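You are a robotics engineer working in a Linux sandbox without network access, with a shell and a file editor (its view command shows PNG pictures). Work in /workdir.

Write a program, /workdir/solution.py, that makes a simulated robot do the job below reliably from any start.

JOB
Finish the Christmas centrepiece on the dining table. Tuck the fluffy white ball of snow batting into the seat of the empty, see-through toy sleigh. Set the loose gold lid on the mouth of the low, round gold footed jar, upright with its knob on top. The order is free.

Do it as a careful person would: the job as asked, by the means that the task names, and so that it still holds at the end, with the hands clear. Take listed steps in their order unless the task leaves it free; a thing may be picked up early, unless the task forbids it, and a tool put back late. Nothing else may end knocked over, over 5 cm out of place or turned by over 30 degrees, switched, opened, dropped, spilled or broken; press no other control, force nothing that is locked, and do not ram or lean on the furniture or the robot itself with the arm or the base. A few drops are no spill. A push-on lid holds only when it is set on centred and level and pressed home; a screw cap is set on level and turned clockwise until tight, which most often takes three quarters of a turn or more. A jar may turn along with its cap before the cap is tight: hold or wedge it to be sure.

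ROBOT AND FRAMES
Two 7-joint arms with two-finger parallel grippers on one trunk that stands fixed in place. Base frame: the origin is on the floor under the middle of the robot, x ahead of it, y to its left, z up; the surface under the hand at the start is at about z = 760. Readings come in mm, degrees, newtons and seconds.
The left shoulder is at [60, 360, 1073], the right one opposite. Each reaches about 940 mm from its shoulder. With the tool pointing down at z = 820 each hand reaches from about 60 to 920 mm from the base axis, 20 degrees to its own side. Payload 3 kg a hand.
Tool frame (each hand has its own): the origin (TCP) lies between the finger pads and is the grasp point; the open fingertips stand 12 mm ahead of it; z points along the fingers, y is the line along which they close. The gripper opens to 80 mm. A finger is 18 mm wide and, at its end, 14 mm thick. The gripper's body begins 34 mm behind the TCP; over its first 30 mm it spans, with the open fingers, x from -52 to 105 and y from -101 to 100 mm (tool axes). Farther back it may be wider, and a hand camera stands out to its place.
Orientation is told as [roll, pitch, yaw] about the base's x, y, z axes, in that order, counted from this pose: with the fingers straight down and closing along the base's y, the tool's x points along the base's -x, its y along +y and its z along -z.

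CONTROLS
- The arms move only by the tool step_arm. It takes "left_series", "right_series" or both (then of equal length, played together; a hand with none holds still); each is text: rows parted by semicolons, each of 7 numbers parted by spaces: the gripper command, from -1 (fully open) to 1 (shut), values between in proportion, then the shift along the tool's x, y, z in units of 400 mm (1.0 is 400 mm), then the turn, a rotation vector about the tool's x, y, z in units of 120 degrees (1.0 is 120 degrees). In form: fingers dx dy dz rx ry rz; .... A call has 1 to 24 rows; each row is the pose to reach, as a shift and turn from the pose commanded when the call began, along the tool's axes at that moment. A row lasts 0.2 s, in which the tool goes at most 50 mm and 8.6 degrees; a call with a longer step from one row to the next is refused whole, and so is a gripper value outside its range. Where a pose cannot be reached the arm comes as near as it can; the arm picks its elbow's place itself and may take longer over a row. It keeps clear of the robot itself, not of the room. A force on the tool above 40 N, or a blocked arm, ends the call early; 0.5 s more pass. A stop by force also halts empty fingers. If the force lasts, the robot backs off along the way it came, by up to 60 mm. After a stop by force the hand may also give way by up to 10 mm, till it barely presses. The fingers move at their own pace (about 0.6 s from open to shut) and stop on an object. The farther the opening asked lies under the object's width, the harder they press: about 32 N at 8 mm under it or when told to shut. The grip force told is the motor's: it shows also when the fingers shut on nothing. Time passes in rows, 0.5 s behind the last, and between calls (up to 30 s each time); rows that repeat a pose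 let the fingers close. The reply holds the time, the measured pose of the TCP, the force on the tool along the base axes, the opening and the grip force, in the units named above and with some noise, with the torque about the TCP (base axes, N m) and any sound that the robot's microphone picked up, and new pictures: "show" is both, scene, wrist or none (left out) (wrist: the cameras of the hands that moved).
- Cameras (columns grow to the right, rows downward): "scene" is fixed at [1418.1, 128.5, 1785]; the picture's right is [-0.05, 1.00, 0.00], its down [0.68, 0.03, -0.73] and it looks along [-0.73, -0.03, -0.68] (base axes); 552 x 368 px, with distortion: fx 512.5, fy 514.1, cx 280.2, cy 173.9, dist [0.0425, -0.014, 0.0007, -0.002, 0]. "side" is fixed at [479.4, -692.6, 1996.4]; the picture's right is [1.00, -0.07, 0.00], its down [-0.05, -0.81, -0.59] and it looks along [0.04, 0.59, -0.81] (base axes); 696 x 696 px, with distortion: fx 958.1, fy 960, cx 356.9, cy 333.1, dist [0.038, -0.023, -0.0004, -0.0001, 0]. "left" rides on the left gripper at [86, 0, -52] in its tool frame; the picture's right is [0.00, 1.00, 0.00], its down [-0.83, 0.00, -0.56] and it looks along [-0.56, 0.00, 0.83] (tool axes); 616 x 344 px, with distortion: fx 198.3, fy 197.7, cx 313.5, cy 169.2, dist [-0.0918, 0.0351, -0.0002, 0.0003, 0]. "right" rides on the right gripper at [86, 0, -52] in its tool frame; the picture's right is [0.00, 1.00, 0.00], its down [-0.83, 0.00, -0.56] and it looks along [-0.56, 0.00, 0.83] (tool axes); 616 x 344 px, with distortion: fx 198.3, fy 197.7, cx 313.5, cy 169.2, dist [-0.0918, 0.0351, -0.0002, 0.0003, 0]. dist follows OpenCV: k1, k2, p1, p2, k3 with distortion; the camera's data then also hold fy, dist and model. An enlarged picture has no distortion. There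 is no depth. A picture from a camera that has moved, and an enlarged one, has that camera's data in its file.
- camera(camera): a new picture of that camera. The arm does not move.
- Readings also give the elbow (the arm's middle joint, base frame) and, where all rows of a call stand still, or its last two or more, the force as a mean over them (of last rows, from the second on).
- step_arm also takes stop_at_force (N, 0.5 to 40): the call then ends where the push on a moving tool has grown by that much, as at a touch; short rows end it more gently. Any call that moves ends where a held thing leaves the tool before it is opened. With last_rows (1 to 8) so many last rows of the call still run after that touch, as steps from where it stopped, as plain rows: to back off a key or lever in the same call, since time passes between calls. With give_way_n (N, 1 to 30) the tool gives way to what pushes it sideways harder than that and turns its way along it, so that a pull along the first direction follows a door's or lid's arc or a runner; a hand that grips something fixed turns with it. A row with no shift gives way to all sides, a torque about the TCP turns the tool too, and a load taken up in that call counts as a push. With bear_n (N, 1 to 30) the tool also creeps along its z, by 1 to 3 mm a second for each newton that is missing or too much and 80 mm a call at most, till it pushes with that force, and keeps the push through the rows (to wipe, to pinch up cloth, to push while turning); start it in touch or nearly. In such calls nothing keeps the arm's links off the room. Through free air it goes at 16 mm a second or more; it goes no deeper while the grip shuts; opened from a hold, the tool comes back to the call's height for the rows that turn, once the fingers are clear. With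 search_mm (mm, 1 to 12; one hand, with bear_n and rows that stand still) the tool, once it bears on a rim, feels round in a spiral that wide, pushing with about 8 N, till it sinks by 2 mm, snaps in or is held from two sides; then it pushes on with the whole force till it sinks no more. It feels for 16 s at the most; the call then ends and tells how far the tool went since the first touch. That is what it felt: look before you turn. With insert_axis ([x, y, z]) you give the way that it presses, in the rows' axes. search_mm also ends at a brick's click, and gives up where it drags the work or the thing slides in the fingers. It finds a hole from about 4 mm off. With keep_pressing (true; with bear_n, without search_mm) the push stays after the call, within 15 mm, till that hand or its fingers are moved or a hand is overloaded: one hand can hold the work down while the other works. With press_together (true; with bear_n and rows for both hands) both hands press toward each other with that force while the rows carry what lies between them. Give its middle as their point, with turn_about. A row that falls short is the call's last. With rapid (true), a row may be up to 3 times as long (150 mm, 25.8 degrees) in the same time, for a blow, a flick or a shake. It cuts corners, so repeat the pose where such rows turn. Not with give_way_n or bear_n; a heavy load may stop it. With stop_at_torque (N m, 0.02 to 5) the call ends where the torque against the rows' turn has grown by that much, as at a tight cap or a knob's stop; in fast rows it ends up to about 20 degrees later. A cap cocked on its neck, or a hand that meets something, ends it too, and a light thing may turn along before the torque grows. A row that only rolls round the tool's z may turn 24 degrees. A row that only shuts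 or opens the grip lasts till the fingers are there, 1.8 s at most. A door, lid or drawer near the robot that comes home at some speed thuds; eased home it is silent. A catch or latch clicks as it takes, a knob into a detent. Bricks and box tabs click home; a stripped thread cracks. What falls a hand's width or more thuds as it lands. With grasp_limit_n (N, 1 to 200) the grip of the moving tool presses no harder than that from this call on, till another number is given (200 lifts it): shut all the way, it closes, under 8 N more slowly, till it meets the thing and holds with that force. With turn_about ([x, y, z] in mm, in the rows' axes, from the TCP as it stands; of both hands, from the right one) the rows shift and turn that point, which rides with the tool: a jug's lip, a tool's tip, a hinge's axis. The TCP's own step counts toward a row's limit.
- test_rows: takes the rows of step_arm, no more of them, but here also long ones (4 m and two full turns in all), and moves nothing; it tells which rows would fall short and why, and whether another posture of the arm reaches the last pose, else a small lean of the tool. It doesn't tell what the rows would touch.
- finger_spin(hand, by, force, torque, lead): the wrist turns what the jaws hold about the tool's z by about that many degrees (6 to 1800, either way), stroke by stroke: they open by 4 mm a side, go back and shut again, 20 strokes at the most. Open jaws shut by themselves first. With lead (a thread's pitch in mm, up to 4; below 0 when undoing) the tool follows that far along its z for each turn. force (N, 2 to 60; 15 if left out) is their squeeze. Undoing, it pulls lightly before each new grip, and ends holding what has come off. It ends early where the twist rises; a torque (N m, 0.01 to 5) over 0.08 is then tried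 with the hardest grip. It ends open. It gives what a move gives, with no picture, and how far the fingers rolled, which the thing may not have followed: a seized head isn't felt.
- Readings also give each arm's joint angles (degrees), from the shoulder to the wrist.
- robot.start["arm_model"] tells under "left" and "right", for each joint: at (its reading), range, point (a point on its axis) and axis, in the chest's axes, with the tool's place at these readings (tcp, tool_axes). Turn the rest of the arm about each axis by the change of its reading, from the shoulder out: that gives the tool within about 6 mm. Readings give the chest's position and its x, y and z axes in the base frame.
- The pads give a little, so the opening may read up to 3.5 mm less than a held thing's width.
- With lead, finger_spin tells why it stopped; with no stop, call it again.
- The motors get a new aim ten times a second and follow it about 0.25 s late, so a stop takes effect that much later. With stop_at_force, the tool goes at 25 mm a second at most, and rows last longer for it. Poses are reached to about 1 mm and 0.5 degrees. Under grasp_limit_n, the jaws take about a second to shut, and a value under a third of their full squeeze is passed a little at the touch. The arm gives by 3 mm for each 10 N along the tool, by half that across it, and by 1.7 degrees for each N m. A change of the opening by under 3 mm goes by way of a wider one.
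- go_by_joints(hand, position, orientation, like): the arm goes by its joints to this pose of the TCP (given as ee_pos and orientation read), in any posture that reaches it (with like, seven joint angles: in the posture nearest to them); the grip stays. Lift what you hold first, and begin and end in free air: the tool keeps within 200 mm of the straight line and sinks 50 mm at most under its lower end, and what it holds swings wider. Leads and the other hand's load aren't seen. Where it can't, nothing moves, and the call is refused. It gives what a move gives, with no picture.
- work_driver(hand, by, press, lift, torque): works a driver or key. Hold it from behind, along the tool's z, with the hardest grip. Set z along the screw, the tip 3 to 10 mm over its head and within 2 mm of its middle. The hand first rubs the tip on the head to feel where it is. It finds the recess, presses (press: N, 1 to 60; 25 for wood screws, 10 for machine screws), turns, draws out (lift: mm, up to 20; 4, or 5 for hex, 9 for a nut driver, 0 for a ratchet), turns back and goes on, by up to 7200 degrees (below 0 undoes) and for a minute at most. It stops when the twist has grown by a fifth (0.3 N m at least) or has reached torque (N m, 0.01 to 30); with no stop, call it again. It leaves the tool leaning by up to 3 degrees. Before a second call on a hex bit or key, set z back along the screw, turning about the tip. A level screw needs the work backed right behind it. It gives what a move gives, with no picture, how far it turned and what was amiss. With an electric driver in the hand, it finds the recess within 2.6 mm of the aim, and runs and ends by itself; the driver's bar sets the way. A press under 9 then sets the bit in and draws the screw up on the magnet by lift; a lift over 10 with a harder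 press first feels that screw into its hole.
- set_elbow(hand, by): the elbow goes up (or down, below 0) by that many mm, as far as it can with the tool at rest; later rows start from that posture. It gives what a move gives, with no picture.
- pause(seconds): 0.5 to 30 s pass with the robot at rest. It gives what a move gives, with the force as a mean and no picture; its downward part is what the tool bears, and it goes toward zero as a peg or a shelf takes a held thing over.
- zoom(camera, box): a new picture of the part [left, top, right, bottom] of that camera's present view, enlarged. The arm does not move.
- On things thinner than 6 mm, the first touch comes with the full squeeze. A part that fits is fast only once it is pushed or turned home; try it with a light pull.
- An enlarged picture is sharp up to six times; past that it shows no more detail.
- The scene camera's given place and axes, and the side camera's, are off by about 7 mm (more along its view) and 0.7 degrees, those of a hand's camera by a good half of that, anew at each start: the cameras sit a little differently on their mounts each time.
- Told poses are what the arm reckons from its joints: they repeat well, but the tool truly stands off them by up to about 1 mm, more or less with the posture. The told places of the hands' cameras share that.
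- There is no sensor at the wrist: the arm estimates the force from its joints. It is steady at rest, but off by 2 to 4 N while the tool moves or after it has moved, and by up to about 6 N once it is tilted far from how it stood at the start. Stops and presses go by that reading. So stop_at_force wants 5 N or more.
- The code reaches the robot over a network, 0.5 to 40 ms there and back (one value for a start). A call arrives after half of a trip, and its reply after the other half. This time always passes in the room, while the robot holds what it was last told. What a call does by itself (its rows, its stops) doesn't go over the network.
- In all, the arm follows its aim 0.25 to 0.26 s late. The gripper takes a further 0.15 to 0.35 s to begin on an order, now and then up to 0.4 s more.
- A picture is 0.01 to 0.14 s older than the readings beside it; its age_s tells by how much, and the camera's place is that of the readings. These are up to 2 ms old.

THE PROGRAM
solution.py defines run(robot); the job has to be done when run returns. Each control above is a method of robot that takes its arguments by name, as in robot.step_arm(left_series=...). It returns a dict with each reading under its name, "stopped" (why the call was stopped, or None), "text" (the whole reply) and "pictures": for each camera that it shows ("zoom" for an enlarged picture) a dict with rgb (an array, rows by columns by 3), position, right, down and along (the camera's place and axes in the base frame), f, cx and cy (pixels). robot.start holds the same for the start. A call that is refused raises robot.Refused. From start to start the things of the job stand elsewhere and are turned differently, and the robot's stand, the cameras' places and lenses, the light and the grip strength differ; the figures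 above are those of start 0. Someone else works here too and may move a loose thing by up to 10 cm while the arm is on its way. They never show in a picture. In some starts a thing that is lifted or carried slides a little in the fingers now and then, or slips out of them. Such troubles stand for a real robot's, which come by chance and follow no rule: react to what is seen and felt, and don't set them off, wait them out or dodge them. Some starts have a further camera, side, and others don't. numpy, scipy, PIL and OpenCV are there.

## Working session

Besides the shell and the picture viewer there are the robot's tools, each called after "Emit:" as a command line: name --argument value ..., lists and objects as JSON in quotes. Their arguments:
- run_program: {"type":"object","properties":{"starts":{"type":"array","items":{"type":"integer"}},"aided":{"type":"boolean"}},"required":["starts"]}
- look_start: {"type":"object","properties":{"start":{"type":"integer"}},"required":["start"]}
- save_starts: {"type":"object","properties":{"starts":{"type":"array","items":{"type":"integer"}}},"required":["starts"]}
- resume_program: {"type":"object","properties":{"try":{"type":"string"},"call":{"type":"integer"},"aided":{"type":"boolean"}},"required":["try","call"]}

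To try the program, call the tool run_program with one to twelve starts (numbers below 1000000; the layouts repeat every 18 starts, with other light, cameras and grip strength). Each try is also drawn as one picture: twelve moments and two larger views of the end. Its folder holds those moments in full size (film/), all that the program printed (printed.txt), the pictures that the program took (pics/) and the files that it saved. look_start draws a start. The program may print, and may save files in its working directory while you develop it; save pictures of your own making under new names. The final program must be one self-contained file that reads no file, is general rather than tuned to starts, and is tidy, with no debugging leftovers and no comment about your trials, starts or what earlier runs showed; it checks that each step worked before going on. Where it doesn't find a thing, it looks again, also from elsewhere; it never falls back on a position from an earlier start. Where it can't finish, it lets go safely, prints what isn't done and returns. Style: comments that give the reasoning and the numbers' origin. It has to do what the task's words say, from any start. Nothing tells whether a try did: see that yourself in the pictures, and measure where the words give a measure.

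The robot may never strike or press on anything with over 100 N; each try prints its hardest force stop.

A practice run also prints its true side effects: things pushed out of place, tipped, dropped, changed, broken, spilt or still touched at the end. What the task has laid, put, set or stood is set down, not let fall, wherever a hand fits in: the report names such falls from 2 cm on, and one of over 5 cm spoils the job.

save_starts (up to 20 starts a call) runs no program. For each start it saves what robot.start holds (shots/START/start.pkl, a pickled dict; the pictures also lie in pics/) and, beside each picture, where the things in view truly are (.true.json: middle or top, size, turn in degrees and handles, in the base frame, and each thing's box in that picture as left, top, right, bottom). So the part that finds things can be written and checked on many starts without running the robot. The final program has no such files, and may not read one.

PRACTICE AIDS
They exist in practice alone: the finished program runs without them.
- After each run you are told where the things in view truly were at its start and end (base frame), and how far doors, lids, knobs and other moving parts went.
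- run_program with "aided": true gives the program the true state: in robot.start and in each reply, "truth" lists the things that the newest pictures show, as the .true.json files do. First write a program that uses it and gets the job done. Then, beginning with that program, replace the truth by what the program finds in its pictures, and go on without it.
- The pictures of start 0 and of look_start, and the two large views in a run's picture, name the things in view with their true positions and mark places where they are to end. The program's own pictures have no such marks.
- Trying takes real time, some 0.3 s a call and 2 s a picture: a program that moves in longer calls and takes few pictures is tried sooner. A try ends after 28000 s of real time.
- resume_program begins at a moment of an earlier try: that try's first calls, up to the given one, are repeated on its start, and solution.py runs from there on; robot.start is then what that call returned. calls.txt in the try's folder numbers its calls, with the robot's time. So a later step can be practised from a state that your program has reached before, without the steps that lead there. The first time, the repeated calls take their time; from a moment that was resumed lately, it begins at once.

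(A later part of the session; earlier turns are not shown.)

View /tmp/final_ends.png

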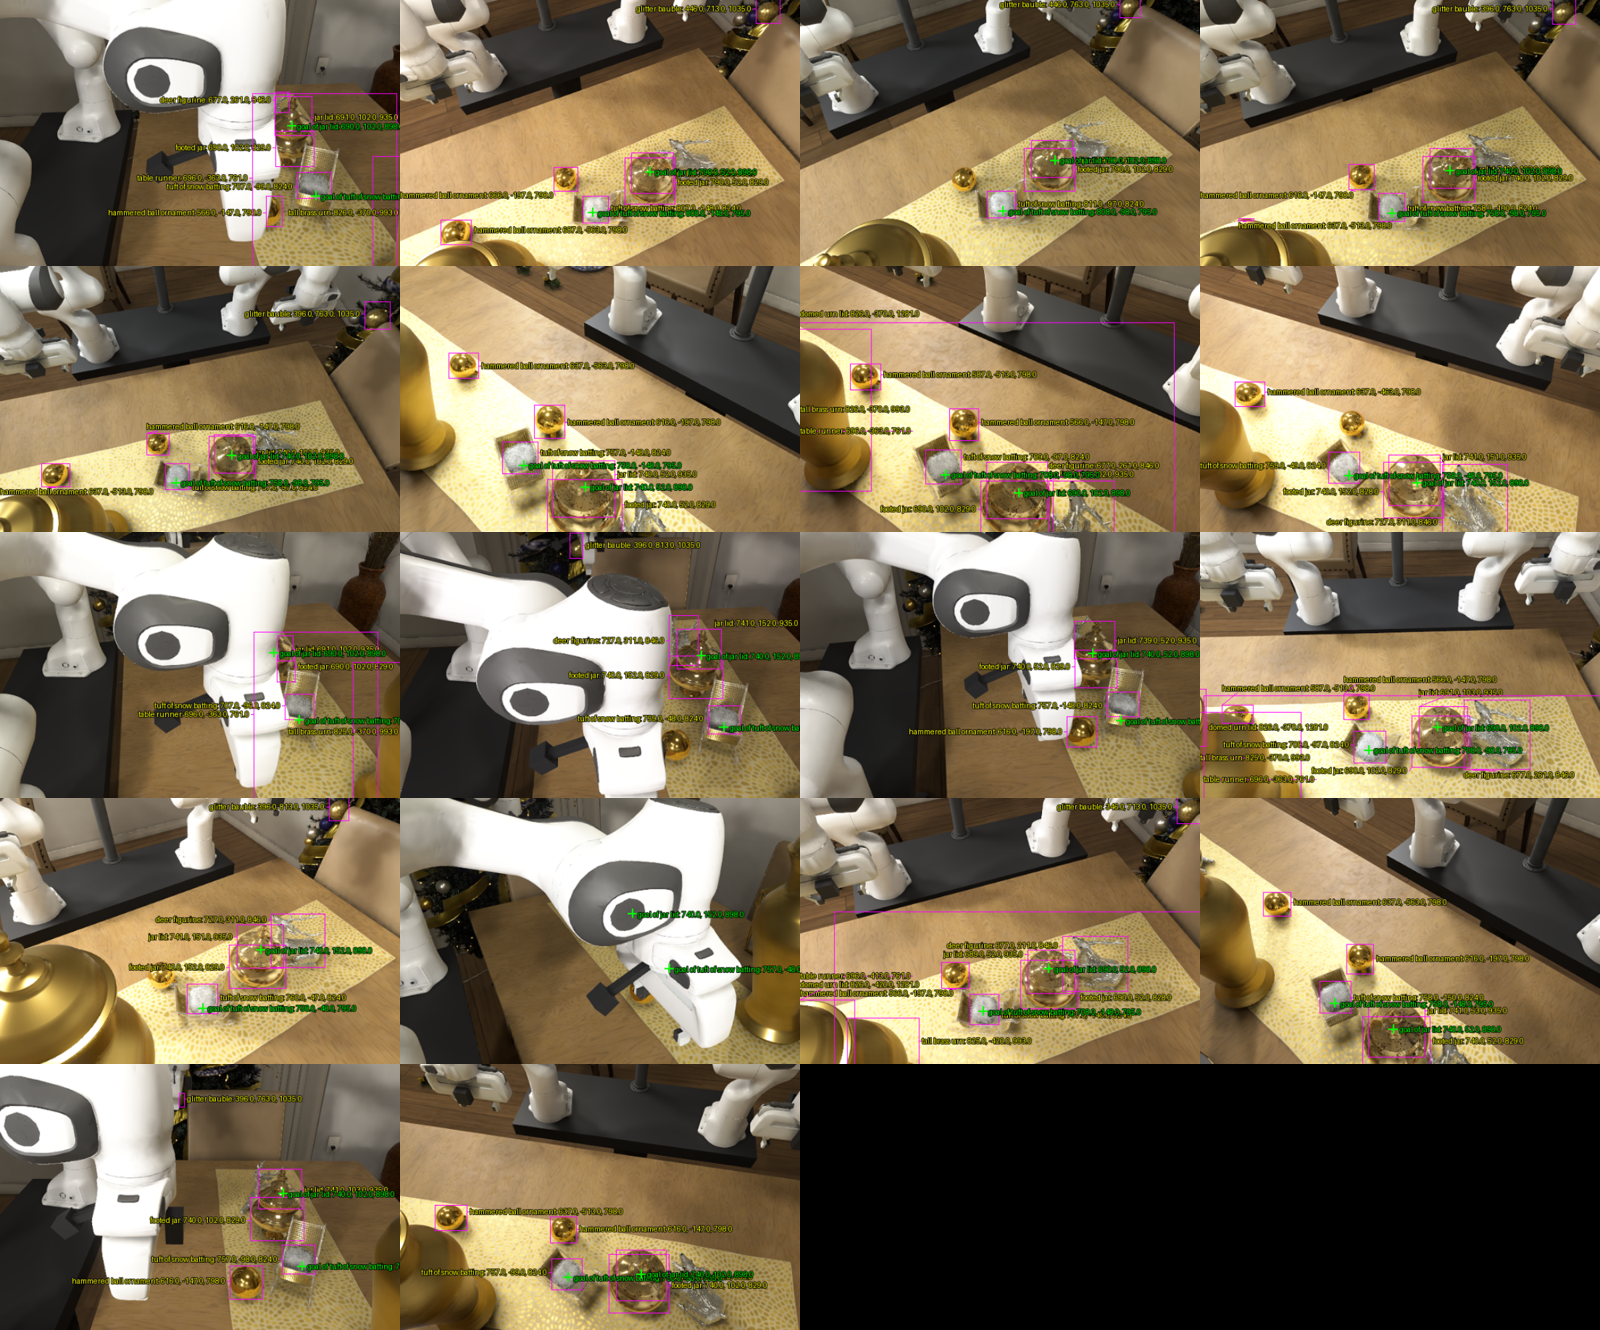

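```bash
cd /workdir; sed -n 618,660p solution.py; sed -n 938,998p solution.py
```

```text
    def move(self, position=None, axes=None, pace=45.0, rest=1, **options):
        """Go straight to a pose, at most pace mm a row, then stay for rest rows.

        Returns whether a touch, asked for with stop_at_force, ended the move.
        """
        position = self.aim if position is None else np.asarray(position, float)
        axes = self.aim_axes if axes is None else axes
        shift = (position - self.aim) @ self.aim_axes
        turn = Rotation.from_matrix(self.aim_axes.T @ axes).as_rotvec(degrees=True)
        # Easing in and out makes the middle rows 1.5 times as long as the mean.
        count = 1 + int(1.5 * max(np.linalg.norm(shift) / pace, np.linalg.norm(turn) / 8))
        if count + rest > 24:
            half_turn = Rotation.from_rotvec(turn / 2, degrees=True).as_matrix()
            halfway = (self.aim + position) / 2, self.aim_axes @ half_turn
            return (self.move(*halfway, pace, 0, **options)
                    or self.move(position, axes, pace, rest, **options))

        times = np.minimum(np.arange(1, count + rest + 1) / count, 1)
        # Rows count the grip from -1 (80 mm) to 1, shifts in 400 mm and turns in 120 degrees.
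        rows = [np.r_[1 - self.asked_opening / 40, part * shift / 400, part * turn / 120]
                for part in times ** 2 * (3 - 2 * times)]
        series = "; ".join(" ".join(f"{value:.6f}" for value in row) for row in rows)
        reply = self.robot.step_arm(**{f"{self.name}_series": series}, **options)
        self.read(reply)

        stopped = reply["stopped"]
        twist = Rotation.from_matrix(self.axes @ axes.T)
        short, askew = np.linalg.norm(self.tcp - position), np.degrees(twist.magnitude())
        # The commanded pose is not told. It is normally the one just asked for, and the
        # measured one scatters round it by 0.5 mm; but a stop of either hand resets it. So
        # believe the measurement by a third, or fully if the move was cut short.
        belief = 1.0 if stopped or short > 3 else 1 / 3
        self.aim = position + belief * (self.tcp - position)
        self.aim_axes = Rotation.from_rotvec(belief * twist.as_rotvec()).as_matrix() @ axes
        if stopped and "stop_at_force" not in options:
            raise Setback(stopped)
        if self.picked_at and self.opening < EMPTY:
            raise Setback(f"the {self.name} hand has lost what it held")
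        if not stopped and (short > 8 or askew > 5):
            raise Setback(f"the {self.name} hand cannot reach {position.round()}")
        return bool(stopped)

    def rise(self, z=TRAVEL_Z):
    def set_lid(self):
        jar, lid = self.locate("jar"), self.locate("lid")
        self.assign_hands(jar)
        if lid[2] < RUNNER_Z + 50:  # else it lies on the jar and hides the rim
            jar = self.measure(JAR)
        hand = self.worker
        above = at_height(jar, TRAVEL_Z)
        # The lid has to stay level, so it is gripped with the lean that is needed later.
        lean = max(hand.lean_for(above),
                   hand.lean_for(at_height(knob(lid, KNOB_HOVER), TRAVEL_Z), attitude(lid)))
        self.pick_lid(lean, hand.bearing(jar))
        hand.travel(above, tool_axes(-lean, hand.bearing(jar)))
        self.check_unmoved(JAR)
        self.seat_lid(jar)
        hand.release()
        hand.rise()
        self.check_lid()

    def pick_lid(self, lean, wanted_yaw):
        hand, lid = self.worker, self.places["lid"]
        yaw = self.grip_yaw(knob(lid), wanted_yaw, (JAR, SLEIGH))
        self.watcher.park(lid[1])
        # It may have been moved meanwhile: look from just above, and again round the knob.
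        hand.travel(knob(lid, KNOB_HOVER), attitude(lid) @ tool_axes(-lean, yaw))
        lid = self.refit(LID, [self.cameras.close_up(hand.name, knob(lid, -30), 95)])
        hand.move(knob(lid, KNOB_HOVER - 10), pace=10)
        self.expect("lid", not hand.move(knob(lid), pace=6, stop_at_force=2 * TOUCH))
        lid = self.refit(LID, [self.cameras.wide(hand.name)])
        hand.move(knob(lid), pace=5)
        del self.places["lid"]
        # The pads give by up to 3.5 mm. The knob's tip is half as wide, its collar twice.
        hand.grip(FULL_GRIP, KNOB_WIDTH - 5, KNOB_WIDTH + 4)
        hand.rise()
        if hand.opening < KNOB_WIDTH - 5:
            raise Setback("the lid has slid to the tip of its knob")

    def see_held_lid(self):
        """The hand's own camera tells where it hangs, the watcher's how high and how level."""
        hand = self.worker
        views = [self.cameras.wide(hand.name),
                 self.cameras.close_up(self.watcher.name, hand.tcp - 50 * UP, 100)]
        lid, score = fit_held_lid(views, hand.tcp, hand.axes)
        if score < SHAPE_SEEN:
            raise Setback("the lid does not hang in the fingers as it was gripped")
        return lid

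    def hover_lid(self, foot):
        """Bring the lid's foot level to this point, however it has slid; returns its height."""
        hand, lid = self.worker, self.see_held_lid()
        for _ in range(4):
            # A tilt under 2 degrees is within what the fit can tell, and does no harm.
            is_level = np.hypot(*lid[3:5]) < 2
            if is_level and np.hypot(*(foot - lid[:3])[:2]) < 1 and abs(foot[2] - lid[2]) < 3:
                break
            righting = LEVEL if is_level else attitude(lid).T
            hand.move(foot + righting @ (hand.aim - lid[:3]), righting @ hand.aim_axes,
                      pace=12, rest=2)
            lid = self.see_held_lid()
        return lid[2]

    def seat_lid(self, jar):
```

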